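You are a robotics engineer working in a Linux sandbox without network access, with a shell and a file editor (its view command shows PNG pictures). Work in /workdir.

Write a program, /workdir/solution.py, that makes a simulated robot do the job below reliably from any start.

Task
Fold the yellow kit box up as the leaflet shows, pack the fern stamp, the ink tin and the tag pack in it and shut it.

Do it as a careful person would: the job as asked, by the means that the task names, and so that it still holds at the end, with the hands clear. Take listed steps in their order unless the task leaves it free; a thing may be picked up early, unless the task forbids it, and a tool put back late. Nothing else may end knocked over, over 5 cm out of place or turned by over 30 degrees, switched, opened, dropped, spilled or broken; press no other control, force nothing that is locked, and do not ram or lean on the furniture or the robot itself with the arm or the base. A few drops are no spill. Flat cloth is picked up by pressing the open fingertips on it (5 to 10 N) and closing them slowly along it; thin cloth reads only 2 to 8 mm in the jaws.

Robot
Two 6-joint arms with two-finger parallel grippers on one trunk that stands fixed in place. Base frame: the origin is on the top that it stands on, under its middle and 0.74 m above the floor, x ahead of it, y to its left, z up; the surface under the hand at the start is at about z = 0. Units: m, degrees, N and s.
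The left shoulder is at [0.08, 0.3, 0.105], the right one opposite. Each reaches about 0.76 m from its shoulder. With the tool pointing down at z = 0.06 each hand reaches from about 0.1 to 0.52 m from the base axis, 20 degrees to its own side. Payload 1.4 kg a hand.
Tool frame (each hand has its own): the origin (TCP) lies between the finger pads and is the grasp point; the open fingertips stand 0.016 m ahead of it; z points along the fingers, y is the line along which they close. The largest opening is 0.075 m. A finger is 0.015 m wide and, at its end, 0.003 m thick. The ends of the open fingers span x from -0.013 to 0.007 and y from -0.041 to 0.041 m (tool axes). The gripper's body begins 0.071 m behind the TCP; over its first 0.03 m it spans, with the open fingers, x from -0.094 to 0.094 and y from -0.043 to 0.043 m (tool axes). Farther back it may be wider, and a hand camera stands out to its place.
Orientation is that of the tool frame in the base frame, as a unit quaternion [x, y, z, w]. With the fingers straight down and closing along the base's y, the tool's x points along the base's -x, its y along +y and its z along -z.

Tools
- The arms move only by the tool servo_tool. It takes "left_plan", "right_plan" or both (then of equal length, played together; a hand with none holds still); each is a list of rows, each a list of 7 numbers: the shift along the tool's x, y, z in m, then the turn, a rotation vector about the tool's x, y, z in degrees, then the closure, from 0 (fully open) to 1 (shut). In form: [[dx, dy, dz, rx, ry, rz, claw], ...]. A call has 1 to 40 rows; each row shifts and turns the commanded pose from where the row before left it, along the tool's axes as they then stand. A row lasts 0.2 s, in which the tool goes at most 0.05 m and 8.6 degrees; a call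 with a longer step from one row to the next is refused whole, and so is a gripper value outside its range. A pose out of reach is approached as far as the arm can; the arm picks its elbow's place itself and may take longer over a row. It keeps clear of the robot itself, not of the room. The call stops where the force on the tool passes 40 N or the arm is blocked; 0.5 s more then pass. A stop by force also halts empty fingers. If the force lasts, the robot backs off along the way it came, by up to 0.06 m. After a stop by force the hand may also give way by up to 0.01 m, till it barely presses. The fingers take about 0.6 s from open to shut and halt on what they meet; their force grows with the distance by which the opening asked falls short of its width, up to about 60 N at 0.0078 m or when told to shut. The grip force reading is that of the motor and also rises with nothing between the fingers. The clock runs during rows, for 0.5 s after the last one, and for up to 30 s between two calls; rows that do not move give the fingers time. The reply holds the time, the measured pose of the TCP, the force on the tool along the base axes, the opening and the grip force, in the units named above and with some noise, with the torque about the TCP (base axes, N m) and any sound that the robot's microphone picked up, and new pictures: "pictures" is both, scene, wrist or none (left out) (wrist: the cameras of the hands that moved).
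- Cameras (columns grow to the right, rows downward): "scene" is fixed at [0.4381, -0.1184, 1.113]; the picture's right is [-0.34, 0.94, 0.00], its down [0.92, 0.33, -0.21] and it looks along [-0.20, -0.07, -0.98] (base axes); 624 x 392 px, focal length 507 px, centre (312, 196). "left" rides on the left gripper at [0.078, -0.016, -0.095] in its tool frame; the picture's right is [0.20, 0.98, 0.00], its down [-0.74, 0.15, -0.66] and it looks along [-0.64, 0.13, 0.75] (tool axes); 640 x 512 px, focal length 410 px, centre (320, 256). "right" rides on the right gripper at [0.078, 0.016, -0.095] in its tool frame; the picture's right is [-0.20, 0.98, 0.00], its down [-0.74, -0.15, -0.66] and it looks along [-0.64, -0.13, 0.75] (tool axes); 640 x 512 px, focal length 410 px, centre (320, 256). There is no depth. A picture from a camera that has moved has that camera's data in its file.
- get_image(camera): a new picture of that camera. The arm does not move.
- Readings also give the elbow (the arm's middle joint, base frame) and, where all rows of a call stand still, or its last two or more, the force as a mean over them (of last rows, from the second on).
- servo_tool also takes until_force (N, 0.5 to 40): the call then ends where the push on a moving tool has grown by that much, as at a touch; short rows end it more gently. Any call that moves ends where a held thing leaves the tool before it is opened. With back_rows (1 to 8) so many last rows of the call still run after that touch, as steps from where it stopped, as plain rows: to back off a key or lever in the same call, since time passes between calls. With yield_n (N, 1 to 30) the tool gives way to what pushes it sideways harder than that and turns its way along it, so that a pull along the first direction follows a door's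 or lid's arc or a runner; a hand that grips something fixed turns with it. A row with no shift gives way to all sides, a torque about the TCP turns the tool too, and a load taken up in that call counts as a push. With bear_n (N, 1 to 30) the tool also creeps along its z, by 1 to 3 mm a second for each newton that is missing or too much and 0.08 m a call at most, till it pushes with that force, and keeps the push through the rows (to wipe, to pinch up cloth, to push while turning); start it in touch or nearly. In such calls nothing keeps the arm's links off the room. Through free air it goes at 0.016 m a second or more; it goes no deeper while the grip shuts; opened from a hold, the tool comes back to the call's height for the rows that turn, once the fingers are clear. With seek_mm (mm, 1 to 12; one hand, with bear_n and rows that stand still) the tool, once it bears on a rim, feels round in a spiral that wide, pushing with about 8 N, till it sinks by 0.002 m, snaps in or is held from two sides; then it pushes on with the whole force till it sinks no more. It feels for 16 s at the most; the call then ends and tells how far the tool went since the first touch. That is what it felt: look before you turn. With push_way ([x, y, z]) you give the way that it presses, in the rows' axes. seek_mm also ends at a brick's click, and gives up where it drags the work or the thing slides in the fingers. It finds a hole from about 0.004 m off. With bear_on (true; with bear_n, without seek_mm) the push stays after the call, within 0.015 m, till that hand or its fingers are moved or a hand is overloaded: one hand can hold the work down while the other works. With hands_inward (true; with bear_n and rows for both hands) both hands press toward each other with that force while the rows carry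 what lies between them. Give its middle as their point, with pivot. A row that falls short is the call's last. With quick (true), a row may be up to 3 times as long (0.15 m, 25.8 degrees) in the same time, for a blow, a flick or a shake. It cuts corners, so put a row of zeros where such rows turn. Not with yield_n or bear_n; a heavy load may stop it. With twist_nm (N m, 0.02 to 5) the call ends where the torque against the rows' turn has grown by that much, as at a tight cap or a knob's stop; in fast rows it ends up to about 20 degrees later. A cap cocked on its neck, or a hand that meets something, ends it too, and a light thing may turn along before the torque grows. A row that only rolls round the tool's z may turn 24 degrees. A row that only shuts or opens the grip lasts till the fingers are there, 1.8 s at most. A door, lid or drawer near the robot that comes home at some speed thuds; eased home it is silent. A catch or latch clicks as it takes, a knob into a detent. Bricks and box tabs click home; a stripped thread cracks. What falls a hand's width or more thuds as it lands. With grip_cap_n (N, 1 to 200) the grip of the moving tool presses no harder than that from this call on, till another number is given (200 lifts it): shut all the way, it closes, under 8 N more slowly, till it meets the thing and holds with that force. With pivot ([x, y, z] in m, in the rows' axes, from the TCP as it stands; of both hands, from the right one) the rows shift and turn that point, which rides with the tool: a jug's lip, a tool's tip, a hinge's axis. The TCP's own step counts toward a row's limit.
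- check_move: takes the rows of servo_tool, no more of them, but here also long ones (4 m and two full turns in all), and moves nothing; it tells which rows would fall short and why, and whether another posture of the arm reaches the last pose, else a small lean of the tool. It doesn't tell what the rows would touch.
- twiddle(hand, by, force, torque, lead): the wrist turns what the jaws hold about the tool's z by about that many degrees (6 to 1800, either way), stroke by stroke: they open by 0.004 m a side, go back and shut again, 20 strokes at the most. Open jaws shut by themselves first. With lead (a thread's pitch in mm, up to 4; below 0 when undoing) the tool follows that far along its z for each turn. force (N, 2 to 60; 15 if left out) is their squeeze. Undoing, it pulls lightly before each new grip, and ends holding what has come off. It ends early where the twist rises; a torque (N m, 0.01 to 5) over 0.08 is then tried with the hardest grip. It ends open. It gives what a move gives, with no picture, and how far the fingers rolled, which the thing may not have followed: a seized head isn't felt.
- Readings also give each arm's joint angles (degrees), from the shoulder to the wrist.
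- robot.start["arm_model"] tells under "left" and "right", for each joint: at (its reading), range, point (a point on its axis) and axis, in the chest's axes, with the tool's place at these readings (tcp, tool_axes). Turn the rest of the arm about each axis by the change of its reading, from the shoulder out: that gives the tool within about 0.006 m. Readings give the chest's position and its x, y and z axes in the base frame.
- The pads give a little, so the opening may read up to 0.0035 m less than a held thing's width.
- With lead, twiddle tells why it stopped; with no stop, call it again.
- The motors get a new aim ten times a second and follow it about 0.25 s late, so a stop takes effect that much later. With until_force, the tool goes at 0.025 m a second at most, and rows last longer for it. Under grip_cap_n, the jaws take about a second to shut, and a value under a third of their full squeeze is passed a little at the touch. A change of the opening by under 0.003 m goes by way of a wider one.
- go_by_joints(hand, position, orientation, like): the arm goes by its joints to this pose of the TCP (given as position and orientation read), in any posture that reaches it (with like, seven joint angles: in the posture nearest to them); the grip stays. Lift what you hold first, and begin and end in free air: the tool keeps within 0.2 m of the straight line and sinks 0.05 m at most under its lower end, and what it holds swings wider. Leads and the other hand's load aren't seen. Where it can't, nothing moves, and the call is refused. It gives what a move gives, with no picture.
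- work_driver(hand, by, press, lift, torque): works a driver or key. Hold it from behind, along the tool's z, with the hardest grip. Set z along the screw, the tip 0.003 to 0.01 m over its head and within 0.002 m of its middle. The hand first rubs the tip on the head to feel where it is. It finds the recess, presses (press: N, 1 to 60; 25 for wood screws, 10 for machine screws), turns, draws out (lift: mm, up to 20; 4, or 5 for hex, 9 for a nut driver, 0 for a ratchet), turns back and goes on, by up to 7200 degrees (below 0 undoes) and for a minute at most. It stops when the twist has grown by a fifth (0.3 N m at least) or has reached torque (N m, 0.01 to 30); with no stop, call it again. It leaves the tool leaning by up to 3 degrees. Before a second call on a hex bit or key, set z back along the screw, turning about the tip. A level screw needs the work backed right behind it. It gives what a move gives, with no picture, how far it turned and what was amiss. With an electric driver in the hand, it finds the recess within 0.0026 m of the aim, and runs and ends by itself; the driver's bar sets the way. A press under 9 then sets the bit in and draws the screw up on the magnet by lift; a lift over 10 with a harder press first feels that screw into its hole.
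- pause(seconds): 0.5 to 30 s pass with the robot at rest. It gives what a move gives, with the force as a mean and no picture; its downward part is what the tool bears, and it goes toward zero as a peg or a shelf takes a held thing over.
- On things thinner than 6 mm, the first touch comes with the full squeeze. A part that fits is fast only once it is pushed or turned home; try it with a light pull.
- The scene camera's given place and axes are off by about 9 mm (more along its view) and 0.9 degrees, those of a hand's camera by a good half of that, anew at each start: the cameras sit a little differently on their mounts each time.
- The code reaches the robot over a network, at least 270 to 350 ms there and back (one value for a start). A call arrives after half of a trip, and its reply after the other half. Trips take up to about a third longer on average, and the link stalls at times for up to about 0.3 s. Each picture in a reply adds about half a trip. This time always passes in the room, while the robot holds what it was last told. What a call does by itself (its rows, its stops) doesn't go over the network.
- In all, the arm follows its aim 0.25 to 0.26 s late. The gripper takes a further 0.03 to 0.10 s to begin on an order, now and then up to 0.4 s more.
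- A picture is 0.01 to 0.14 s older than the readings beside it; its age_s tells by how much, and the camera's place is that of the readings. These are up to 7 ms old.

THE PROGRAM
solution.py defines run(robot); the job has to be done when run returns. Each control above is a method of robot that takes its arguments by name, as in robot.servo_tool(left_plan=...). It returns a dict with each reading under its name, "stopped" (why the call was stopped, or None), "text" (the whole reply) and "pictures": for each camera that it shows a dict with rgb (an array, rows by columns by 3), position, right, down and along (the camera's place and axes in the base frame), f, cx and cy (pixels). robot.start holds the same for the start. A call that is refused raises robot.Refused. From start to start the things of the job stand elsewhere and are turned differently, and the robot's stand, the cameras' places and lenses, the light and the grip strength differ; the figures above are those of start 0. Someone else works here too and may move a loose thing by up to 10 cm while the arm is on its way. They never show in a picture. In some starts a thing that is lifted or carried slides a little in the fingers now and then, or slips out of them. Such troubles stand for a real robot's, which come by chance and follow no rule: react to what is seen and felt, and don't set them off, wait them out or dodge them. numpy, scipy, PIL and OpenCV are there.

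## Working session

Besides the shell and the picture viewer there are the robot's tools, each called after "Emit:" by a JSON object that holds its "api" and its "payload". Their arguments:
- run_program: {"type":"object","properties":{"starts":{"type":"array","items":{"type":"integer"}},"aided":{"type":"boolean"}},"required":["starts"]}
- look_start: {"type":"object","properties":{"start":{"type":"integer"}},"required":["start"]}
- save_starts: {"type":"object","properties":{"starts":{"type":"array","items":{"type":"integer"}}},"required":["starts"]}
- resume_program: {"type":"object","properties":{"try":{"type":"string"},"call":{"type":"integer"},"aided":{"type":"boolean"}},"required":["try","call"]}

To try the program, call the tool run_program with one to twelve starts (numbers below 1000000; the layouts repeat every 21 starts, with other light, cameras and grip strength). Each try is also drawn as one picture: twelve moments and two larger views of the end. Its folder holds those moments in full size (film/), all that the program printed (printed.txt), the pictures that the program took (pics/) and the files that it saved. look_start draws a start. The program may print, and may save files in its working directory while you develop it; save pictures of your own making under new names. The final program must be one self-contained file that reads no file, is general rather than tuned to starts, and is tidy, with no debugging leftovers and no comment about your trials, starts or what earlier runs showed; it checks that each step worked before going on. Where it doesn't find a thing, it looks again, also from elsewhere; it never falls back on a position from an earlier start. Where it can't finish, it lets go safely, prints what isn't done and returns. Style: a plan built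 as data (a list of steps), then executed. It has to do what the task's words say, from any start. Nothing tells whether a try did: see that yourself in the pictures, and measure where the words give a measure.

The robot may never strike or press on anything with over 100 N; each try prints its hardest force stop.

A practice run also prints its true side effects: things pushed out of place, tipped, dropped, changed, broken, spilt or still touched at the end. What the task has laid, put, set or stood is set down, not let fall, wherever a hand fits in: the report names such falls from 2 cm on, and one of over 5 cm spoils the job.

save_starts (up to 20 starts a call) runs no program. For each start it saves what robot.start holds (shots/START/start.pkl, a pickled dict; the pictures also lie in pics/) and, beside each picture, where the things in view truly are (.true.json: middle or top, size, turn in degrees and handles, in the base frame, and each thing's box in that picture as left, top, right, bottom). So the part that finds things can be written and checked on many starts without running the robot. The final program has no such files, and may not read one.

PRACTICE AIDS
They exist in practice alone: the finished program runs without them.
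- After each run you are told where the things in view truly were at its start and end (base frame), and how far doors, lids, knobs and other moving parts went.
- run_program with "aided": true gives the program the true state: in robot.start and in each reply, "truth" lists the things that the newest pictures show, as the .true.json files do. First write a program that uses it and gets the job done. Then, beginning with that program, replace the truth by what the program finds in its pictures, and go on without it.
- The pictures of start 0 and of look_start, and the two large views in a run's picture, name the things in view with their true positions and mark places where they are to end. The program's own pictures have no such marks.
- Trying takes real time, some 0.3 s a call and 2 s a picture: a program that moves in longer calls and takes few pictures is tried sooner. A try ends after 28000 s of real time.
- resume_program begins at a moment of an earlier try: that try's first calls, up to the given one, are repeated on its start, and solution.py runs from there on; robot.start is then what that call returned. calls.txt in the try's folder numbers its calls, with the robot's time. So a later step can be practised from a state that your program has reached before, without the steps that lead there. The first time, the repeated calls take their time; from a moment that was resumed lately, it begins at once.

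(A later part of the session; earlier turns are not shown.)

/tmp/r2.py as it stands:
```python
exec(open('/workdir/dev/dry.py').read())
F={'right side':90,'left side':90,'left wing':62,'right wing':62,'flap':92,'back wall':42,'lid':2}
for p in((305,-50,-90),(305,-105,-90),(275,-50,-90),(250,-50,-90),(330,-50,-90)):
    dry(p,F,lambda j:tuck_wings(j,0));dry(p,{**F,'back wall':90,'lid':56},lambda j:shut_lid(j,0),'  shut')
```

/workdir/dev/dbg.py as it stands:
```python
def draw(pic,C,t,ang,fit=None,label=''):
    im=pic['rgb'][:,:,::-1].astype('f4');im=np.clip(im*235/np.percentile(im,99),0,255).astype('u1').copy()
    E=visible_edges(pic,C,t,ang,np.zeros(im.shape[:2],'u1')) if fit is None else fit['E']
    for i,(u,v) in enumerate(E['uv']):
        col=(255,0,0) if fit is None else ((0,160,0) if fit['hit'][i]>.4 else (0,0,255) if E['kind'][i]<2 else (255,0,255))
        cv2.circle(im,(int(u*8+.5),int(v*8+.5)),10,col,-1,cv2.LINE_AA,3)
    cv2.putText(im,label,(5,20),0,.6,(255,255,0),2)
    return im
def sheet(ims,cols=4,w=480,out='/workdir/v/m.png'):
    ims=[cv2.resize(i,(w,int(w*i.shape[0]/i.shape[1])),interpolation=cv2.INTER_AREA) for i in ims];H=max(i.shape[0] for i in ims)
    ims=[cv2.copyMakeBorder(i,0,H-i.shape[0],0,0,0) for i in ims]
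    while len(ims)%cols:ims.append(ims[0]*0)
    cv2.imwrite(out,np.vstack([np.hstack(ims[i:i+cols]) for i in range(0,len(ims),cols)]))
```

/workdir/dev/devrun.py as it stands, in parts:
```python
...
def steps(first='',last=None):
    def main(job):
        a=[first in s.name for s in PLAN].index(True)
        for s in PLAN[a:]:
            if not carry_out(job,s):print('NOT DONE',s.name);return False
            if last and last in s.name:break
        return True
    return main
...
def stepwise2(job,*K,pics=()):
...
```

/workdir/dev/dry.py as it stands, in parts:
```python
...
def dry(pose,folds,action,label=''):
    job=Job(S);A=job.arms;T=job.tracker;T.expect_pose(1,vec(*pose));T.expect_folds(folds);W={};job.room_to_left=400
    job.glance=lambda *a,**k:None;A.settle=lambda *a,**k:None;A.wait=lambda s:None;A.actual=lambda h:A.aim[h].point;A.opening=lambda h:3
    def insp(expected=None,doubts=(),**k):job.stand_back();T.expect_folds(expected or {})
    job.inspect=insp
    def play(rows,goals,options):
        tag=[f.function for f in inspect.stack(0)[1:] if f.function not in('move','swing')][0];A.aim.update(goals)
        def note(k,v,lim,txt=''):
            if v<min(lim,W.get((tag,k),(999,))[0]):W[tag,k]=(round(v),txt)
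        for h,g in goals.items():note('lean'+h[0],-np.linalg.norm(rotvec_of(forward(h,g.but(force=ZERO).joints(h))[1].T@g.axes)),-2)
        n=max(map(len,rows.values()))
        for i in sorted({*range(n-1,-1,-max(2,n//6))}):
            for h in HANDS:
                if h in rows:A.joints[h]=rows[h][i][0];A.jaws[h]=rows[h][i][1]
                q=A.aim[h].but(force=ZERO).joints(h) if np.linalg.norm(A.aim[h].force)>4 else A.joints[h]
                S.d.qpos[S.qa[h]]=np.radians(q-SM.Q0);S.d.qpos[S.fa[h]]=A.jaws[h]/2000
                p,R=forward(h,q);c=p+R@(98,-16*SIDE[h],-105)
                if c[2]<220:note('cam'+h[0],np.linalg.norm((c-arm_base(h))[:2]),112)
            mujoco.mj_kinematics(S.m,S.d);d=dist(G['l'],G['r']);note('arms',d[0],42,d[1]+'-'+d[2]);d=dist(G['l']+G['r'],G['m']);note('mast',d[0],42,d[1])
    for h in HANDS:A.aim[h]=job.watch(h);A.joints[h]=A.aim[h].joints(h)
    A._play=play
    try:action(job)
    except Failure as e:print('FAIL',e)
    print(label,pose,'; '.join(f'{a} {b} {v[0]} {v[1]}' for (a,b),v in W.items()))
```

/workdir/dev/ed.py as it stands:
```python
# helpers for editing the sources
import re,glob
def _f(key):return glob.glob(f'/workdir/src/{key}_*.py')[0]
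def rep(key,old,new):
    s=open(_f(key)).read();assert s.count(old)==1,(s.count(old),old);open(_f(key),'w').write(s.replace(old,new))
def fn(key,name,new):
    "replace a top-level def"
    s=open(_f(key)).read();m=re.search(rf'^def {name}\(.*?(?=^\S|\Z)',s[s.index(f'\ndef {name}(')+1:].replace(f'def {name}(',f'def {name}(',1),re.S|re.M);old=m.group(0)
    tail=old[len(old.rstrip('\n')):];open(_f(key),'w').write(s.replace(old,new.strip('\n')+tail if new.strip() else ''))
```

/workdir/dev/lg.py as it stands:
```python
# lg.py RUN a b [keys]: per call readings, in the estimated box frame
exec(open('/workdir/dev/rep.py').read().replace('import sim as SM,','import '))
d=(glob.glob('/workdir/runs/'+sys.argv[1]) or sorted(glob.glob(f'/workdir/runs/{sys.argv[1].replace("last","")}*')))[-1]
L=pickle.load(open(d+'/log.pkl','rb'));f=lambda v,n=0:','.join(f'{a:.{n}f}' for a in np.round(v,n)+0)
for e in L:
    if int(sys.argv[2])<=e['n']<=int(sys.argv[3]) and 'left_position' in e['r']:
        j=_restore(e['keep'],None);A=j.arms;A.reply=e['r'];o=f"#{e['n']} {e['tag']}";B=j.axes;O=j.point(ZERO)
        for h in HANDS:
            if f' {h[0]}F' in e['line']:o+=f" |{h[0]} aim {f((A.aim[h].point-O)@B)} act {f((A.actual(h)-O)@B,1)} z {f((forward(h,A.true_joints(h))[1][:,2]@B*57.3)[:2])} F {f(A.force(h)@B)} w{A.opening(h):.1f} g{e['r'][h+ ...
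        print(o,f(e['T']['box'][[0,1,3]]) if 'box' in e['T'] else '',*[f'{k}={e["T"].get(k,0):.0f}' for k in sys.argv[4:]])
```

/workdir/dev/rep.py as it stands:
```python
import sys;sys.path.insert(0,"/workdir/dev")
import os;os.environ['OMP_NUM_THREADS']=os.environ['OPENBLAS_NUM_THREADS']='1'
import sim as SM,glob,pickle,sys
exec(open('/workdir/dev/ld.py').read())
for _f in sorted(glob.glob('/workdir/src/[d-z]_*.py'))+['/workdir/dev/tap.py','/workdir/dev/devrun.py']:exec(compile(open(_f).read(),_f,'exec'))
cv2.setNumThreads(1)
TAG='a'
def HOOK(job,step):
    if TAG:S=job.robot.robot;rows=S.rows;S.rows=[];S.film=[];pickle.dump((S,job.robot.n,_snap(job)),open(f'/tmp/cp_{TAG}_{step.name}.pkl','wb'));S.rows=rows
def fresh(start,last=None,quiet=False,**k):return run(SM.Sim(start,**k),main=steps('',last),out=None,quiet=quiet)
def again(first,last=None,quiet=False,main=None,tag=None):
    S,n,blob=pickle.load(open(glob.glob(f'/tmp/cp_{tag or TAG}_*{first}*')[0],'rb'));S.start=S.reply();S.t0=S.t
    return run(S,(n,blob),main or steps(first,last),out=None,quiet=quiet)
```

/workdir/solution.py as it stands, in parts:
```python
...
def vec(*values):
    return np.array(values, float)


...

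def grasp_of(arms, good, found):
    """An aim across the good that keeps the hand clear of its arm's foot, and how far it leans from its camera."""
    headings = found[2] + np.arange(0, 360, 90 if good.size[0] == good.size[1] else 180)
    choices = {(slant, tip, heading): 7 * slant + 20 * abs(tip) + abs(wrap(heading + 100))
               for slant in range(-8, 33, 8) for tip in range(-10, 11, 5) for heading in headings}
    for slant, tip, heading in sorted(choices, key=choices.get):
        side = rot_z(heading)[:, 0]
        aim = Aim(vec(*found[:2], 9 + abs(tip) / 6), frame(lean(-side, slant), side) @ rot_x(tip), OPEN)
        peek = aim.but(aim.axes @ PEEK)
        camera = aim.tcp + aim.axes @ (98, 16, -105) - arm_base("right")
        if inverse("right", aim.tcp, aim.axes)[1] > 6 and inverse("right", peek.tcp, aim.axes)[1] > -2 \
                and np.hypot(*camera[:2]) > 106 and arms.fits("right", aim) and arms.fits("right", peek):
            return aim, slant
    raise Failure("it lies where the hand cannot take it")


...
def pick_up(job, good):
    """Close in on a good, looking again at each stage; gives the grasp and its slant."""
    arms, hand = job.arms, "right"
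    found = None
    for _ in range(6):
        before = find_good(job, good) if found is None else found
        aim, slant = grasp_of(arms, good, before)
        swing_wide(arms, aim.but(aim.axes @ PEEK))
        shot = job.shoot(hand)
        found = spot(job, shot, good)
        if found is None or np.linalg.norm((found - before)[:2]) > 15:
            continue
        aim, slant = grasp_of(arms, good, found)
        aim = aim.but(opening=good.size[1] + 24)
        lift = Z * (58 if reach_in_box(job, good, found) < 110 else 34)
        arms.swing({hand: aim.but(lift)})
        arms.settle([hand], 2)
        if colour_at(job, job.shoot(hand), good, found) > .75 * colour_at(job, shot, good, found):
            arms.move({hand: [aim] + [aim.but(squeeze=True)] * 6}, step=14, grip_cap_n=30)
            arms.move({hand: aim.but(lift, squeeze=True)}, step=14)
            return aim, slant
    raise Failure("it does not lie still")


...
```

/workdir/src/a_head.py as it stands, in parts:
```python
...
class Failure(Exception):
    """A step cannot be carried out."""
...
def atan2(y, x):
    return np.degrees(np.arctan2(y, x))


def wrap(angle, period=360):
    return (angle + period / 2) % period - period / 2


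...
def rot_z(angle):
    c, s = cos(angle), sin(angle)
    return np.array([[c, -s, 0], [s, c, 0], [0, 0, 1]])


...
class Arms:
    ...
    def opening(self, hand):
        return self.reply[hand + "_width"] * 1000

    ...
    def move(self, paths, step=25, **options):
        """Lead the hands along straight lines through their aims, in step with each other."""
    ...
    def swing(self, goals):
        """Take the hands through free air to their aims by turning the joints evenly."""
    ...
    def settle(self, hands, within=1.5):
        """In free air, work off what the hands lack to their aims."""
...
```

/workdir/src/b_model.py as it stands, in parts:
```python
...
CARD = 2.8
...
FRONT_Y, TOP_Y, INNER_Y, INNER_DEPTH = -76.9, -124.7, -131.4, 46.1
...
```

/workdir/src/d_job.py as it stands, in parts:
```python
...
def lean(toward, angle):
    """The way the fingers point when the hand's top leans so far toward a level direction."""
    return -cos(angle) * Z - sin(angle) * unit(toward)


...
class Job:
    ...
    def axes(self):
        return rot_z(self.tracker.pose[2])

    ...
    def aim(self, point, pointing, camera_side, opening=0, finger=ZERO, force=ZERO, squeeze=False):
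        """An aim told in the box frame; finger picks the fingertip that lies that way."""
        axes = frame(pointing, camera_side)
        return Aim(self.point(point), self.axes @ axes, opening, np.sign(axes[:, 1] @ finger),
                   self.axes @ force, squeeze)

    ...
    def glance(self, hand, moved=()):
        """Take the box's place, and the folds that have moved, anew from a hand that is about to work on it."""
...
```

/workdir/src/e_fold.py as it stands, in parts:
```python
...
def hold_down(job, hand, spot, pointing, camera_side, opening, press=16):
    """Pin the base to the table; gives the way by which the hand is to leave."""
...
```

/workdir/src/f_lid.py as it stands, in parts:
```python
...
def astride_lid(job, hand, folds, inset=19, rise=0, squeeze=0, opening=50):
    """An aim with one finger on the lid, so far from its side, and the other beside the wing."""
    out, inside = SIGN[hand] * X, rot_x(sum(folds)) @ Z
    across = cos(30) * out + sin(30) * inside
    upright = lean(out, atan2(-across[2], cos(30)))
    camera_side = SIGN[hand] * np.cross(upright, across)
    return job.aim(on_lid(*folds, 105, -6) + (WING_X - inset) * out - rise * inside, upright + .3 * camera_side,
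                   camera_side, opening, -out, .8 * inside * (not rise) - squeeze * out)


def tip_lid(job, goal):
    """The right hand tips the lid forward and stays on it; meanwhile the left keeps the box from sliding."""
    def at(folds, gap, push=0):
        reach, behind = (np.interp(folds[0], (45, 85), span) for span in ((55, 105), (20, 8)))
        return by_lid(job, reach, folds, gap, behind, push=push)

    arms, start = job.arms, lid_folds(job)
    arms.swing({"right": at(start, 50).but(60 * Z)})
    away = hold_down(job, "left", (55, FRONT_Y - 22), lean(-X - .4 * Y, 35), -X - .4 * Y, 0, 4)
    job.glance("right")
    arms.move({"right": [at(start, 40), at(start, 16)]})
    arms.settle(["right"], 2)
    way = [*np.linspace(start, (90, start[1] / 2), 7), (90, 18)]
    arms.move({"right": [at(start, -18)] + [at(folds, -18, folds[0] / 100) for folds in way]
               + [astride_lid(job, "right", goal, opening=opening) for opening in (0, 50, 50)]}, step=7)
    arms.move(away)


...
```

```bash
cd /workdir; cat > /tmp/e.py <<'E'
exec(open('/workdir/dev/ed.py').read())
rep('f','upright + .3 * camera_side','upright + .25 * camera_side')
rep('g','def grasp_of(arms, good, found):','def grasp_of(arms, good, found, favourite):')
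rep('g','abs(wrap(heading + 100))','abs(wrap(heading - favourite))')
rep('g','''    found = None
    for _ in range(6):''','''    found, heading = None, -100
    for _ in range(6):''')
rep('g','''        aim, slant = grasp_of(arms, good, before)
''','''        aim, slant = grasp_of(arms, good, before, heading)
        heading = atan2(aim.axes[1, 0], aim.axes[0, 0])
''')
rep('g','''        aim, slant = grasp_of(arms, good, found)
''','''        aim, slant = grasp_of(arms, good, found, heading)
        if aim.axes[:, 0] @ rot_z(heading)[:, 0] < .6:  # the hand has to turn round first
            continue
''')
E
python3 /tmp/e.py; cat dev/b.py; sed -n 1,200p dev/dev.py 2>/dev/null | head -90; ls dev; ls -t runs | head -20; grep -n tuck runs/077_start10/out.txt | head -3
```

```text
# b.py [-r RUN CALL] [first [last]] | [-x exp.py]
import sys,pickle,glob
a=sys.argv[1:];src=''.join(open(f).read() for f in sorted(glob.glob('/workdir/src/*.py')))
if a[:1]!=['final']:
    src+=''.join(open('/workdir/dev/'+f).read() for f in('tap.py','devrun.py'))
    if a[:1]==['-r']:
        e=[e for e in pickle.load(open(sorted(glob.glob(f'/workdir/runs/{a[1]}*'))[0]+'/log.pkl','rb')) if e['n']==int(a[2])][0];src+=f"RESUME=({e['n']},{e['keep']!r})\n";a=a[3:]
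    src+=open('/workdir/dev/'+a[1]).read() if a[:1]==['-x'] else f"MAIN=steps(*{a!r})\n"
open('/workdir/solution.py','w').write(src);compile(src,'s','exec')
b.py
c1.py
c2.py
c3.py
cal.pkl
cal.py
cl.py
cm.py
d0.py
dbg.py
devrun.py
dry.py
e1.py
e10.py
e11.py
e12.py
e13.py
e14.py
e15.py
e16.py
e17.py
e18.py
e19.py
e2.py
e3.py
e4.py
e5.py
e6.py
e7.py
e9.py
ed.py
film.py
kin.py
ld.py
lg.py
lib0.py
lib1.py
mock.py
model.py
mont.py
refit.py
rep.py
ru.py
show.py
sim.py
t.py
t2.py
t3.py
t4.py
t5.py
tap.py
tr.py
tx.py
vision.py
x1.py
085_start5
085_start8
085_start15
085_start16
085_start17
085_start20
085_start11
085_start7
085_start13
085_start18
085_start9
085_start1
084_start5
083_start10
082_start10
081_start10
080_start10
079_start10
078_start10
077_start10
43:== @613 tuck the wings in [4m]
48:#622 tuck_wings t1257  RBE=94  
49:#623 tuck_wings t0  pack=227,-71,12,85,0  
```

```bash
cd /workdir; cat dev/devrun.py; cat o s; for r in 11 13 15 16 17 18 20; do grep -h '== .*tuck' runs/085_start$r/out.txt | head -1; done; python3 dev/b.py -r 077_start10 613 tuck
```

```text
import traceback,zlib
def _short(n):return {'flap':'LF','left wing':'LLW','right wing':'RLW'}.get(n) or ''.join(w[0] for w in n.split()).upper()
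def _snap(job):
    cp=lambda o,*skip:{k:v for k,v in o.__dict__.items() if k not in skip}
    a=cp(job.arms,'robot','reply','heard');a['aim']={h:tuple(v) for h,v in a['aim'].items()};t=cp(job.tracker)
    for k in('mounts','given_mounts'):t[k]={h:tuple(v) for h,v in t[k].items()}
    return zlib.compress(pickle.dumps((cp(job,'robot','arms','tracker'),a,t,job.robot.T)))
def _restore(blob,robot):
    j,a,t,T=pickle.loads(zlib.decompress(blob));job=Job.__new__(Job);job.__dict__.update({'packed':set(),'snag':None,**j});job.robot=robot
    job.arms=Arms.__new__(Arms);job.arms.__dict__.update(a,robot=robot,heard='',aim={h:Aim(*v) for h,v in a['aim'].items()})
    job.tracker=Tracker.__new__(Tracker);job.tracker.__dict__.update(t,**{k:{h:Camera(*v) for h,v in t[k].items()} for k in('mounts','given_mounts')})
    if robot:robot.T={**T,**robot.T};robot.shown={k:np.atleast_1d(v) for k,v in robot.T.items()};job.arms.reply=robot.start if 'left_position' in robot.start else robot.pause(seconds=.5)
    return job
_final_run=run;_learn=Job.learn;_update=Tracker.update;_carry=carry_out
def run(robot,resume=None,main=None,out='out.txt',quiet=False):
    resume=resume or globals().get('RESUME');main=main or globals().get('MAIN');so=sys.stdout
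    if out:sys.stdout=open(out,'w')
    tap=Tap(robot,resume[0] if resume else 0);tap.quiet=quiet;job=_restore(resume[1],tap) if resume else Job(tap);tap.keep=lambda:_snap(job);fits=[]
    def update(s,shots,doubts=(),reach=50):
        f0=s.folds;sd=dict(zip(FOLDS,np.diag(s.cov)[s.ANGLES]**.5));fits.append(dict(n=tap.n,k=len(shots),keep=_snap(job),doubts=doubts,reach=reach))
        sh=_update(s,shots,doubts,reach);T=dict(tap.T);o=''
        if 'IW' in T and 'WT' in T:T['IW']=T['IW']+T['WT']
        e=wrap(s.pose-T['box'][[0,1,3]]) if 'box' in T else s.pose
        for n,v in s.folds.items():
            t=T.get(_short(n))
            if sd[n]>3 or (t is not None and abs(t-v)>4):o+=f" {_short(n)}~{v:.0f}"+(f"({t:.0f})" if t is not None and abs(t-v)>2 else '')
        if o or sh<.7 or ('box' in T and np.abs(e).max()>3) or ('box' not in T and len(shots)>2):print(f"   @{tap.n} see{len(shots)} {sh:.2f} {e[0]:.1f},{e[1]:.1f},{e[2]:.1f}{o}")
        return sh
    Tracker.update=update
    def learn(s,*a,**k):r=_learn(s,*a,**k);tap.fresh=_snap(job);return r
    Job.learn=learn
    def carry(job,step):
        if tap.log:tap.log[-1]['keep']=_snap(job)
        if 'HOOK' in globals():HOOK(job,step)
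        print(f'== @{tap.n} {step.name} [{(time.time()-_T0)/60:.0f}m]');return _carry(job,step._replace(tries=min(step.tries,globals().get('TRIES',5))))
    globals()['carry_out']=carry
    try:(main or steps())(job)
    except Exception:print(traceback.format_exc()[-700:])
    finally:
        if tap.log:tap.log[-1]['keep']=_snap(job)
        print(f'== @{tap.n} end t={job.arms.reply["t"]}')
        if out:pickle.dump(tap.log,open('log.pkl','wb'));pickle.dump(fits,open('fits.pkl','wb'));sys.stdout.close();sys.stdout=so
    return job
def steps(first='',last=None):
    def main(job):
        a=[first in s.name for s in PLAN].index(True)
        for s in PLAN[a:]:
            if not carry_out(job,s):print('NOT DONE',s.name);return False
            if last and last in s.name:break
        return True
    return main
def P(job,label,hand,*keys):
    T=job.robot.T;b=T['box'];B=rot_z(b[3]);O=vec(b[0],b[1],0);A=job.arms;f=lambda v,d=1:','.join(f'{a:.{d}f}' for a in v)
    print(f"#{job.robot.n} t{A.reply['t']:.0f} {label} act {f((A.actual(hand)-O)@B)} lag {f((A.aim[hand].point-A.actual(hand))@B,0)} z {f((forward(hand,A.true_joints(hand))[1][:,2]@B*57.3)[:2],0)} F {f(A.force(hand)@B,0)} w{A.opening(hand):.1f} g{A.reply[hand+'_grip_force']:.0f} box {f(b[[0,1,3]],0)}",*[f'{k}={T.get(k,0):.1f}' for k in keys])
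def stepwise(job,*K,hands=('right',),skip=('hold_down','settle','rub_up','lift_edge')):
    A=job.arms
    def move(s,paths,step=25,**o):
        h=list(paths)[0]
        if len(paths)>1 or h not in hands or inspect.stack(0)[1].function in skip:return _move(s,paths,step,**o)
        p=paths[h];p=[p] if isinstance(p,Aim) else p;q=job.robot.quiet;job.robot.quiet=True;i=0
        while i<len(p):
            n=1
            while i+n<len(p) and p[i+n] is p[i]:n+=1
            try:_move(s,{h:p[i:i+n]},step,**o)
            finally:P(job,'',h,*K);print(*[l+'\n' for l in s.reply['text'].split('\n') if any(w in l.lower() for w in('sound','click','heard'))],end='')
            i+=n
        job.robot.quiet=q
    Arms.move=move
_move=Arms.move
def stepwise2(job,*K,pics=()):
    def move(s,paths,step=25,**o):
        if len(paths)<2 or inspect.stack(0)[1].function=='settle':return _move(s,paths,step,**o)
        job.robot.quiet=True;f=lambda v:','.join(f'{a:.0f}' for a in v)
        for i in range(len(paths['left'])):
            _move(s,{h:[p[i]] for h,p in paths.items()},step,**o)
            for c in pics:job.shoot(c)
            T=job.robot.T;b=T['box'];B=rot_z(b[3]);O=vec(b[0],b[1],0)+job.gauge;o_=''
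            for h in HANDS:
                a=(s.actual(h)-O)@B;l=(a-on_lid(T['BW'],T['L'],0,0))@rot_x(T['BW']+T['L']);o_+=f" |{f(a)} r,d {f(l[1:])} lag {f((s.aim[h].point-s.actual(h))@B)}"
            print(f"#{job.robot.n}{o_} box {f(b[[0,1,3]])}",*[f'{k}={T.get(k,0):.0f}' for k in K])
        job.robot.quiet=False
    job.gauge=vec(*(job.tracker.pose[:2]-job.robot.T['box'][:2]),0);Arms.move=move
#!/bin/bash
cd /workdir; d=$(ls -d runs/* | tail -1); echo $d; tail -n +${1:-1} $d/out.txt | cut -c1-230; grep -v '^$' $d/printed.txt | tail -5 | cut -c1-300
#!/bin/bash
# summary of a run: failures and the last step
cd /workdir; for d in runs/$1*; do echo "$d: $(grep '^== ' $d/out.txt | tail -2 | cut -c4-50 | tr '\n' ' ')"; grep -v -E '^(#|   @|== )' $d/out.txt | cut -c1-150 | uniq -c | head -${2:-8}; done
== @571 tuck the wings in [29m]
== @574 tuck the wings in [29m]
== @725 tuck the wings in [36m]
== @603 tuck the wings in [32m]
== @606 tuck the wings in [32m]
== @530 tuck the wings in [28m]
== @611 tuck the wings in [31m]
```

Emit:
{"api": "resume_program", "payload": {"try": "077_start10", "call": 613, "aided": true}}

```text
start 10: the program ran to its end; ended at 1421 s after 82 calls; force stops 0; side effects: none; picture: runs/086_start10/film.png
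truly, at the start (base frame, m): yellow kit box middle [0.278, -0.139, 0.002], turned -22.0 degrees; fern stamp middle [0.402, -0.389, 0.015], turned 90.0 degrees; yellow kit box inside top [0.279, -0.138, 0.003], turned -22.0 degrees; ink tin middle [0.314, -0.389, 0.015], turned 90.0 degrees; tag pack middle [0.226, -0.389, 0.015], turned 90.0 degrees; yellow t-shirt middle [0.3, 0.284, 0.032], its own corners (two of the hem, then the upper outer ends) [[0.332, 0.262, 0.001], [0.332, 0.282, 0.003], [0.284, 0.374, 0.001], [0.364, 0.222, 0.006]], the middle of its top edge [0.189, 0.25, 0.004], 21% lying open; yellow kit box right front ear middle [0.342, -0.276, 0.002], turned to -0.0 degrees (shut 90.0, open 0.0); yellow kit box right side middle [0.381, -0.181, 0.002], turned to 0.0 degrees (shut 90.0, open 0.0); goods board middle [0.314, -0.389, 0.003], turned 90.0 degrees; yellow kit box lid flap middle [0.387, 0.126, 0.002], turned to 0.0 degrees (shut 90.0, open 0.0); yellow kit box front wall middle [0.24, -0.233, 0.002], turned to -0.0 degrees (shut 90.0, open 0.0); yellow kit box wall top middle [0.23, -0.258, 0.002], turned to -0.0 degrees (shut 90.0, open 0.0); yellow kit box inner wall middle [0.22, -0.283, 0.002], turned to 0.0 degrees (shut 90.0, open 0.0); yellow kit box right back ear middle [0.419, -0.088, 0.002], turned to 0.0 degrees (shut 90.0, open 0.0); orange t-shirt middle [0.325, -0.544, 0.032], its own corners (two of the hem, then the upper outer ends) [[0.293, -0.522, 0.001], [0.293, -0.542, 0.003], [0.341, -0.634, 0.001], [0.261, -0.482, 0.006]], the middle of its top edge [0.436, -0.51, 0.004], 21% lying open; yellow kit box left lid wing middle [0.261, 0.083, 0.002], turned to 0.0 degrees (shut 90.0, open 0.0)
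truly, at the end (base frame, m): yellow kit box middle [0.234, 0.007, 0.002], turned -71.0 degrees; fern stamp middle [0.228, 0.047, 0.012], turned 109.0 degrees; yellow kit box inside top [0.235, 0.007, 0.003], turned -71.0 degrees; ink tin middle [0.272, -0.011, 0.012], turned 108.0 degrees; tag pack middle [0.221, -0.029, 0.012], turned 108.0 degrees; yellow kit box left side middle [0.205, 0.089, 0.026], turned to 89.6 degrees (shut 90.0, open 0.0); yellow kit box left lid wing middle [0.354, 0.143, 0.094], turned to 69.2 degrees (shut 90.0, open 0.0); yellow kit box wall top middle [0.164, -0.017, 0.049], turned to 92.7 degrees (shut 90.0, open 0.0); yellow kit box right side middle [0.262, -0.075, 0.026], turned to 90.3 degrees (shut 90.0, open 0.0); yellow kit box left back ear middle [0.282, 0.087, 0.026], turned to 91.1 degrees (shut 90.0, open 0.0); yellow t-shirt middle [0.3, 0.284, 0.032], its own corners (two of the hem, then the upper outer ends) [[0.332, 0.262, 0.001], [0.332, 0.282, 0.003], [0.284, 0.374, 0.001], [0.364, 0.222, 0.006]], the middle of its top edge [0.189, 0.25, 0.004], 21% lying open; yellow kit box front wall middle [0.161, -0.019, 0.026], turned to 89.4 degrees (shut 90.0, open 0.0); yellow kit box inner wall middle [0.168, -0.016, 0.026], turned to 86.4 degrees (shut 90.0, open 0.0); yellow kit box left front ear middle [0.145, 0.037, 0.026], turned to 89.6 degrees (shut 90.0, open 0.0); yellow kit box lid middle [0.392, 0.063, 0.079], turned to -0.1 degrees (shut 90.0, open 0.0); yellow kit box back wall middle [0.323, 0.038, 0.017], turned to 40.4 degrees (shut 90.0, open 0.0)
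truly, parts that move: yellow kit box right front ear turns from 90 (shut) to 0 (open) degrees: -0 at the start, -0 to -0 on the way, -0 at the end; yellow kit box right side turns from 90 (shut) to 0 (open) degrees: 0 at the start, 0 to 90.3 on the way, 90.3 at the end; yellow kit box lid flap turns from 90 (shut) to 0 (open) degrees: 0 at the start, 0 to 96.7 on the way, 96.6 at the end; yellow kit box front wall turns from 90 (shut) to 0 (open) degrees: -0 at the start, -0 to 89.4 on the way, 89.4 at the end; yellow kit box wall top turns from 90 (shut) to 0 (open) degrees: -0 at the start, -0 to 92.8 on the way, 92.7 at the end; yellow kit box inner wall turns from 90 (shut) to 0 (open) degrees: 0 at the start, 0 to 86.4 on the way, 86.4 at the end; yellow kit box right back ear turns from 90 (shut) to 0 (open) degrees: 0 at the start, 0 to 88.6 on the way, 88.5 at the end; yellow kit box left lid wing turns from 90 (shut) to 0 (open) degrees: 0 at the start, 0 to 69.2 on the way, 69.2 at the end
```

```bash
cd /workdir; ./o | cut -c1-250
```

```text
runs/086_start10
== @613 tuck the wings in [0m]
   @616 see1 0.89 -1.8,-6.1,0.6
   @622 see1 0.88 -3.5,-2.5,-0.3
#626 tip_lid t1262 rF-2,0,-1 w0  stamp=258,26,12,100,0 tin=294,-38,12,100,0 pack=240,-49,12,99,0 box=258,-15,2,-79,0 BW=38 L=0  
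   @639 see3 0.91 -2.0,-3.7,-0.3 BW~38 L~-0 LLW~68 RLW~66(63)
   @642 see1 0.90 -1.3,-5.4,-0.1 RLW~62
   @647 see1 0.90 -4.6,-2.9,-0.9
#650 tip_lid t1327 rF-1,0,-1 w0  stamp=228,47,12,109,0 tin=272,-11,12,108,0 pack=221,-29,12,108,0 box=233,7,2,-71,0 BW=40  
   @664 see3 0.87 -1.9,-4.2,0.3 BW~39 L~1 LLW~67(69) RLW~66(63)
   @667 see1 0.92 -1.2,-5.6,0.5 RLW~61
tuck the wings in: the left arm cannot go where it should
   @680 see3 0.83 -1.7,-4.2,0.3
   @683 see1 0.93 -0.8,-6.2,0.4
tuck the wings in: the left arm cannot go where it should
   @695 see3 0.82 -1.6,-4.2,0.3
NOT DONE tuck the wings in
== @695 end t=1419.0
```

```bash
cd /workdir; python3 dev/lg.py 086 613 632 BW L | cut -c1-200; cat dev/show.py | head -20; python3 dev/show.py 086 right 622
```

```text
#614 tip_lid |r aim 132,167,116 act 135.8,166.0,123.4 z -43,2 F -1,-1,-1 w0.0 g38 279,-45,-90 BW=43 L=0
#615 hold_down |l aim 18,-114,80 act 20.7,-114.0,85.6 z 31,12 F 0,-1,1 w0.0 g36 279,-45,-90 BW=43 L=0
#617 hold_down |l aim 55,-99,15 act 55.5,-95.9,18.5 z 31,13 F 0,0,0 w0.0 g36 279,-45,-90 BW=43 L=0
#618 settle |l aim 55,-99,15 act 57.8,-96.8,19.1 z 31,12 F 1,0,0 w0.0 g37 279,-45,-90 BW=43 L=0
#619 settle |l aim 55,-99,15 act 57.6,-98.5,15.9 z 31,12 F 0,0,0 w0.0 g37 279,-45,-90 BW=43 L=0
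#620 settle |l aim 55,-99,15 act 56.7,-99.0,15.6 z 31,12 F -1,0,0 w0.0 g37 279,-45,-90 BW=43 L=0
#621 hold_down |l aim 55,-99,3 act 52.9,-101.0,5.4 z 30,12 F -2,-1,10 w0.0 g36 279,-45,-90 BW=43 L=0
#623 tip_lid |r aim 98,167,56 act 97.5,166.7,62.0 z -44,1 F 1,2,0 w0.0 g38 279,-45,-90 BW=43 L=0
#624 settle |r aim 98,167,56 act 97.4,166.8,65.4 z -44,1 F -1,0,0 w0.0 g38 279,-45,-90 BW=43 L=0
#625 settle |r aim 98,167,56 act 97.8,166.3,55.4 z -44,0 F 1,-2,0 w0.0 g38 279,-45,-90 BW=43 L=0
#626 tip_lid |r aim 63,29,144 act 44.4,44.1,154.5 z -28,-7 F 0,-2,-1 w0.0 g38 258,-15,-79 BW=38 L=-0
#627 tip_lid |r aim 63,29,144 act 65.2,27.4,138.0 z -20,-14 F 0,1,0 w49.6 g0 258,-15,-79 BW=38 L=-0
#628 tip_lid |l aim 23,-112,80 act 19.0,-117.5,72.5 z 29,12 F 0,0,-1 w0.0 g36 258,-15,-79 BW=38 L=-0
#629 tuck_wings |l aim -72,59,161 act -71.3,54.4,161.7 z 22,-13 F 0,-2,-1 w50.2 g0 258,-15,-79 BW=38 L=-0
#630 settle |l aim -72,59,161 act -72.1,58.8,160.4 z 22,-12 F -1,1,0 w50.2 g0 258,-15,-79 BW=38 L=-0
#631 tuck_wings |l aim -63,29,144 act -63.5,25.6,141.4 z 21,-14 F 0,1,1 w50.2 g0 258,-15,-79 BW=38 L=-0
#632 both |l aim -33,29,144 act -19.9,28.2,147.3 z 23,-13 F 1,1,0 w50.2 g0 |r aim 33,29,144 act 24.8,30.0,144.2 z -22,-14 F 1,0,0 w49.6 g0 258,-15,-79 BW=38 L=-0
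# show.py RUN cam n1,n2.. [x0,y0,x1,y1] [cols] [w]
import sys,pickle,glob,cv2,numpy as np
exec(open('/workdir/dev/dbg.py').read())
d=(glob.glob('/workdir/runs/'+sys.argv[1]) or sorted(glob.glob(f'/workdir/runs/{sys.argv[1].replace("last","")}*')))[-1]
L=pickle.load(open(d+'/log.pkl','rb'));a=sys.argv
ns=None if a[3]=='all' else [int(v) for v in a[3].split(',')];ims=[]
for e in L:
    for c in a[2].split(','):
        p=(e['r'].get('pictures') or {}).get(c)
        if p and (ns is None or e['n'] in ns):
            im=p['rgb'][:,:,::-1].astype('f4');im=(np.clip(im/np.percentile(im,99.5),0,1)**.7*250).astype('u1')
            if len(a)>4 and a[4]!='-':x0,y0,x1,y1=map(int,a[4].split(','));im=cv2.resize(im[y0:y1,x0:x1],None,fx=640/(x1-x0),fy=640/(x1-x0),interpolation=cv2.INTER_CUBIC)
            im=im.copy();cv2.putText(im,f"{e['n']} {e['tag']} {c}",(5,25),0,.8,(255,255,0),2);ims.append(im)
sheet(ims,int(a[5]) if len(a)>5 else 3,int(a[6]) if len(a)>6 else 420)
```

View /workdir/v/m.png

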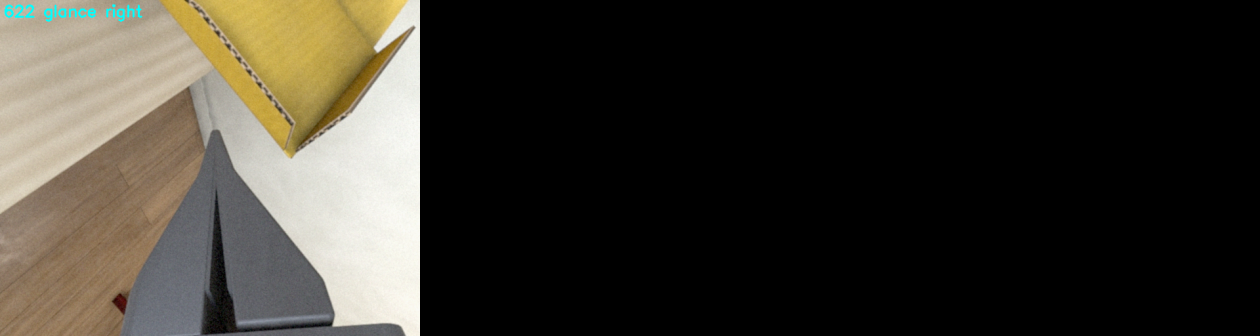

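```bash
cd /workdir; cat > /tmp/e.py <<'E'
exec(open('/workdir/dev/ed.py').read())
rep('f','''def tip_lid(job, goal):''','''def hold_front_wall(job):
    """Hold the packed box with the left hand; gives the way by which the hand is to leave."""
    arms, hand, pointing = job.arms, "left", lean(-X, 35)

    def astride(back, opening=40):
        return job.aim(vec(15, FRONT_Y + CARD, 31) - back * pointing, pointing, -X, opening)

    arms.swing({hand: astride(95)})
    job.glance(hand)
    arms.move({hand: astride(42)}, grip_cap_n=22)
    arms.settle([hand], 2.5)
    arms.move({hand: [astride(0)] + [astride(0, 0)] * 3}, step=14)
    if not 3 < arms.opening(hand) < 14:
        raise Failure("the front wall is not in the hand")
    return {hand: [astride(0), astride(0), astride(70)]}


def tip_lid(job, goal):''')
rep('f','''hold_down(job, "left", (55, FRONT_Y - 22), lean(-X - .4 * Y, 35), -X - .4 * Y, 0, 4)''','hold_front_wall(job)')
E
python3 /tmp/e.py; python3 /tmp/r2.py; cat > dev/e20.py <<'E'
TRIES=1
def MAIN(job):
    stepwise2(job,'BW','L','LLW','RLW')
    steps('tuck')(job)
E
python3 dev/b.py -r 077_start10 613 -x e20.py
```

```text
FAIL the front wall is not in the hand
 (305, -50, -90) 
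  shut (305, -50, -90) 
FAIL the front wall is not in the hand
 (305, -105, -90) tip_lid leanr -7 
  shut (305, -105, -90) 
FAIL the front wall is not in the hand
 (275, -50, -90) 
  shut (275, -50, -90) 
FAIL the front wall is not in the hand
 (250, -50, -90) 
  shut (250, -50, -90) shut_lid arms 39 lfingroot-rfingroot
FAIL the front wall is not in the hand
 (330, -50, -90) tip_lid leanr -6 
  shut (330, -50, -90) 
```

```bash
cd /workdir; sed -i 's/A.opening=lambda h:3/A.opening=lambda h:5/' dev/dry.py; python3 /tmp/r2.py | grep -v shut
```

```text
 (305, -50, -90) tuck_wings leanl -6 ; both arms 33 lfingtip-rfingtip; both leanl -3 ; both leanr -11 
 (305, -105, -90) tip_lid leanr -7 ; tuck_wings leanl -6 ; both arms 33 lfingtip-rfingtip; both leanr -17 
 (275, -50, -90) both arms 34 lfingtip-rfingtip; both leanr -9 
 (250, -50, -90) both arms 35 lfingtip-rfingtip; both leanr -9 
 (330, -50, -90) tip_lid leanr -6 ; tuck_wings leanl -7 ; both arms 32 lfingtip-rfingtip; both leanl -6 ; both leanr -13 
```

Emit:
{"api": "resume_program", "payload": {"try": "077_start10", "call": 613, "aided": true}}

```text
start 10: the program ran to its end; ended at 1312 s after 41 calls; force stops 0; side effects: none; picture: runs/087_start10/film.png
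truly, at the start (base frame, m): yellow kit box middle [0.278, -0.139, 0.002], turned -22.0 degrees; fern stamp middle [0.402, -0.389, 0.015], turned 90.0 degrees; yellow kit box inside top [0.279, -0.138, 0.003], turned -22.0 degrees; ink tin middle [0.314, -0.389, 0.015], turned 90.0 degrees; tag pack middle [0.226, -0.389, 0.015], turned 90.0 degrees; yellow t-shirt middle [0.3, 0.284, 0.032], its own corners (two of the hem, then the upper outer ends) [[0.332, 0.262, 0.001], [0.332, 0.282, 0.003], [0.284, 0.374, 0.001], [0.364, 0.222, 0.006]], the middle of its top edge [0.189, 0.25, 0.004], 21% lying open; yellow kit box right front ear middle [0.342, -0.276, 0.002], turned to -0.0 degrees (shut 90.0, open 0.0); yellow kit box right side middle [0.381, -0.181, 0.002], turned to 0.0 degrees (shut 90.0, open 0.0); goods board middle [0.314, -0.389, 0.003], turned 90.0 degrees; yellow kit box lid flap middle [0.387, 0.126, 0.002], turned to 0.0 degrees (shut 90.0, open 0.0); yellow kit box front wall middle [0.24, -0.233, 0.002], turned to -0.0 degrees (shut 90.0, open 0.0); yellow kit box wall top middle [0.23, -0.258, 0.002], turned to -0.0 degrees (shut 90.0, open 0.0); yellow kit box inner wall middle [0.22, -0.283, 0.002], turned to 0.0 degrees (shut 90.0, open 0.0); yellow kit box right back ear middle [0.419, -0.088, 0.002], turned to 0.0 degrees (shut 90.0, open 0.0); orange t-shirt middle [0.325, -0.544, 0.032], its own corners (two of the hem, then the upper outer ends) [[0.293, -0.522, 0.001], [0.293, -0.542, 0.003], [0.341, -0.634, 0.001], [0.261, -0.482, 0.006]], the middle of its top edge [0.436, -0.51, 0.004], 21% lying open; yellow kit box left lid wing middle [0.261, 0.083, 0.002], turned to 0.0 degrees (shut 90.0, open 0.0)
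truly, at the end (base frame, m): yellow kit box middle [0.129, -0.047, 0.002], turned -90.0 degrees; fern stamp middle [0.137, -0.008, 0.012], turned 90.0 degrees; yellow kit box inside top [0.131, -0.047, 0.003], turned -90.0 degrees; ink tin middle [0.161, -0.08, 0.012], turned 90.0 degrees; tag pack middle [0.106, -0.078, 0.012], turned 89.0 degrees; yellow kit box right lid wing middle [0.264, -0.137, 0.108], turned to 62.6 degrees (shut 90.0, open 0.0); yellow kit box left lid wing middle [0.263, 0.042, 0.109], turned to 69.4 degrees (shut 90.0, open 0.0); yellow kit box right side middle [0.129, -0.134, 0.026], turned to 90.3 degrees (shut 90.0, open 0.0); yellow kit box right back ear middle [0.203, -0.106, 0.025], turned to 88.4 degrees (shut 90.0, open 0.0); yellow kit box lid flap middle [0.295, -0.047, 0.166], turned to 96.8 degrees (shut 90.0, open 0.0); yellow kit box lid middle [0.276, -0.047, 0.097], turned to 12.8 degrees (shut 90.0, open 0.0); yellow kit box left back ear middle [0.201, 0.013, 0.026], turned to 91.0 degrees (shut 90.0, open 0.0); yellow kit box left side middle [0.128, 0.039, 0.026], turned to 89.6 degrees (shut 90.0, open 0.0); yellow kit box back wall middle [0.222, -0.047, 0.019], turned to 45.9 degrees (shut 90.0, open 0.0); yellow t-shirt middle [0.3, 0.284, 0.032], its own corners (two of the hem, then the upper outer ends) [[0.332, 0.262, 0.001], [0.332, 0.282, 0.003], [0.284, 0.374, 0.001], [0.364, 0.222, 0.006]], the middle of its top edge [0.189, 0.25, 0.004], 21% lying open; yellow kit box wall top middle [0.055, -0.048, 0.049], turned to 91.3 degrees (shut 90.0, open 0.0)
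truly, parts that move: yellow kit box right front ear turns from 90 (shut) to 0 (open) degrees: -0 at the start, -0 to -0 on the way, -0 at the end; yellow kit box right side turns from 90 (shut) to 0 (open) degrees: 0 at the start, 0 to 90.3 on the way, 90.3 at the end; yellow kit box lid flap turns from 90 (shut) to 0 (open) degrees: 0 at the start, 0 to 96.9 on the way, 96.8 at the end; yellow kit box front wall turns from 90 (shut) to 0 (open) degrees: -0 at the start, -0 to 89.5 on the way, 89.4 at the end; yellow kit box wall top turns from 90 (shut) to 0 (open) degrees: -0 at the start, -0 to 92.8 on the way, 91.3 at the end; yellow kit box inner wall turns from 90 (shut) to 0 (open) degrees: 0 at the start, 0 to 87.9 on the way, 87.9 at the end; yellow kit box right back ear turns from 90 (shut) to 0 (open) degrees: 0 at the start, 0 to 90.1 on the way, 88.4 at the end; yellow kit box left lid wing turns from 90 (shut) to 0 (open) degrees: 0 at the start, 0 to 69.7 on the way, 69.4 at the end
```

```bash
cd /workdir; ./o | cut -c1-250
```

```text
runs/087_start10
== @613 tuck the wings in [0m]
   @616 see1 0.90 -4.8,-5.8,0.8
#619 hold_front_wall t1249 lF0,0,1 w9  stamp=285,-5,12,90,0 tin=310,-77,12,90,0 pack=255,-76,12,89,0 box=277,-45,2,-89,0  
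   @620 see1 0.87 -3.8,-2.4,-1.1
#625 tip_lid t1264 rF-1,0,0 w0  stamp=283,-4,12,91,0 tin=309,-75,12,91,0 box=275,-44,2,-89,0 BW=91 L=22 RBE=90  
#626 tip_lid t1269 rF1,0,2 w50  tin=308,-77,12,91,0 pack=253,-76,12,90,0 L=28  
#627 tip_lid t1271 lF1,0,0 w40  stamp=278,-7,12,87,0 tin=298,-80,12,88,0 pack=245,-76,12,87,0 box=268,-46,2,-92,0 L=24  
#631 tuck_wings t1281 lF1,0,0 w47  stamp=275,-6,12,88,0 tin=296,-79,12,89,0 pack=243,-76,12,88,0 box=266,-46,2,-91,0  
#632 |-56,42,145 r,d 100,-6 lag -1,-1,-1 |52,43,140 r,d 95,-5 lag -5,1,4 box 262,-46,-92 BW=90 L=23 LLW=70 RLW=63
#633 |-43,69,140 r,d 86,-28 lag 6,2,4 |37,68,136 r,d 83,-26 lag -9,4,8 box 232,-46,-91 BW=90 L=22 LLW=70 RLW=63
#634 |-42,101,117 r,d 66,-23 lag 4,-0,5 |37,100,113 r,d 62,-21 lag -9,2,10 box 174,-46,-91 BW=78 L=18 LLW=70 RLW=63
#635 |-41,138,106 r,d 73,-11 lag 3,-4,-1 |36,134,99 r,d 66,-9 lag -9,-1,5 box 128,-48,-90 BW=51 L=22 LLW=69 RLW=63
#636 |-41,138,106 r,d 73,-11 lag 3,-4,-1 |36,134,99 r,d 66,-9 lag -9,-1,5 box 128,-48,-90 BW=51 L=22 LLW=69 RLW=63
#637 |-41,138,106 r,d 73,-10 lag 3,-4,-1 |36,134,99 r,d 66,-9 lag -9,-1,5 box 128,-48,-90 BW=51 L=22 LLW=69 RLW=63
#638 |-41,138,106 r,d 73,-11 lag 3,-4,-1 |36,134,99 r,d 66,-9 lag -9,-1,5 box 128,-48,-90 BW=51 L=22 LLW=69 RLW=63
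#639 |-41,138,106 r,d 73,-11 lag 3,-4,-1 |36,134,99 r,d 66,-9 lag -9,-1,5 box 128,-48,-90 BW=51 L=22 LLW=69 RLW=63
#640 |-41,138,106 r,d 73,-10 lag 3,-4,-1 |36,134,99 r,d 66,-9 lag -9,-1,5 box 128,-48,-90 BW=51 L=22 LLW=69 RLW=63
#641 |-41,138,106 r,d 73,-10 lag 3,-4,-1 |36,134,99 r,d 66,-9 lag -9,-0,5 box 128,-48,-90 BW=51 L=22 LLW=69 RLW=63
#642 |-41,138,106 r,d 73,-10 lag 3,-4,-1 |36,134,99 r,d 66,-9 lag -9,-0,5 box 128,-48,-90 BW=51 L=22 LLW=69 RLW=63
#643 |-41,138,106 r,d 73,-10 lag 3,-4,-1 |36,134,99 r,d 65,-9 lag -9,-0,5 box 128,-48,-90 BW=51 L=22 LLW=69 RLW=63
#644 |-41,138,106 r,d 73,-10 lag 3,-4,-1 |36,134,99 r,d 65,-9 lag -9,-0,5 box 128,-48,-90 BW=51 L=22 LLW=69 RLW=63
#645 |-41,138,106 r,d 73,-10 lag 3,-4,-1 |36,134,99 r,d 65,-9 lag -9,-0,5 box 128,-48,-90 BW=51 L=22 LLW=69 RLW=63
#646 |-41,137,106 r,d 73,-10 lag 3,-4,-1 |36,134,99 r,d 65,-9 lag -9,-0,5 box 128,-48,-90 BW=51 L=22 LLW=69 RLW=63
#647 |-68,137,102 r,d 68,-12 lag -0,-4,2 |60,132,98 r,d 63,-9 lag -3,0,6 box 129,-48,-90 BW=56 L=15 LLW=69 RLW=63
#648 |-66,168,150 r,d 126,-12 lag -3,-3,-1 |59,165,146 r,d 121,-11 lag -2,-1,3 box 129,-48,-90 BW=52 L=14 LLW=69 RLW=63
#649 |-125,186,173 r,d 156,6 lag -1,-4,1 |121,181,169 r,d 150,8 lag -3,1,4 box 129,-47,-90 BW=46 L=13 LLW=69 RLW=63
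   @654 see3 0.15 144.2,-0.4,-0.1 BW~90(46) L~36(13) LLW~87(69) RLW~87(63)
   @654 see3 0.14 144.2,-0.4,-0.1 BW~90(46) L~36(13) LLW~68 RLW~61
   @654 see3 0.15 102.0,-13.0,-6.1 BW~84(46) L~30(13) LLW~87(69) RLW~87(63)
   @654 see3 0.86 -3.4,-4.5,-0.1 BW~44(46) L~15 LLW~69 RLW~62
NOT DONE tuck the wings in
== @654 end t=1310.3
```

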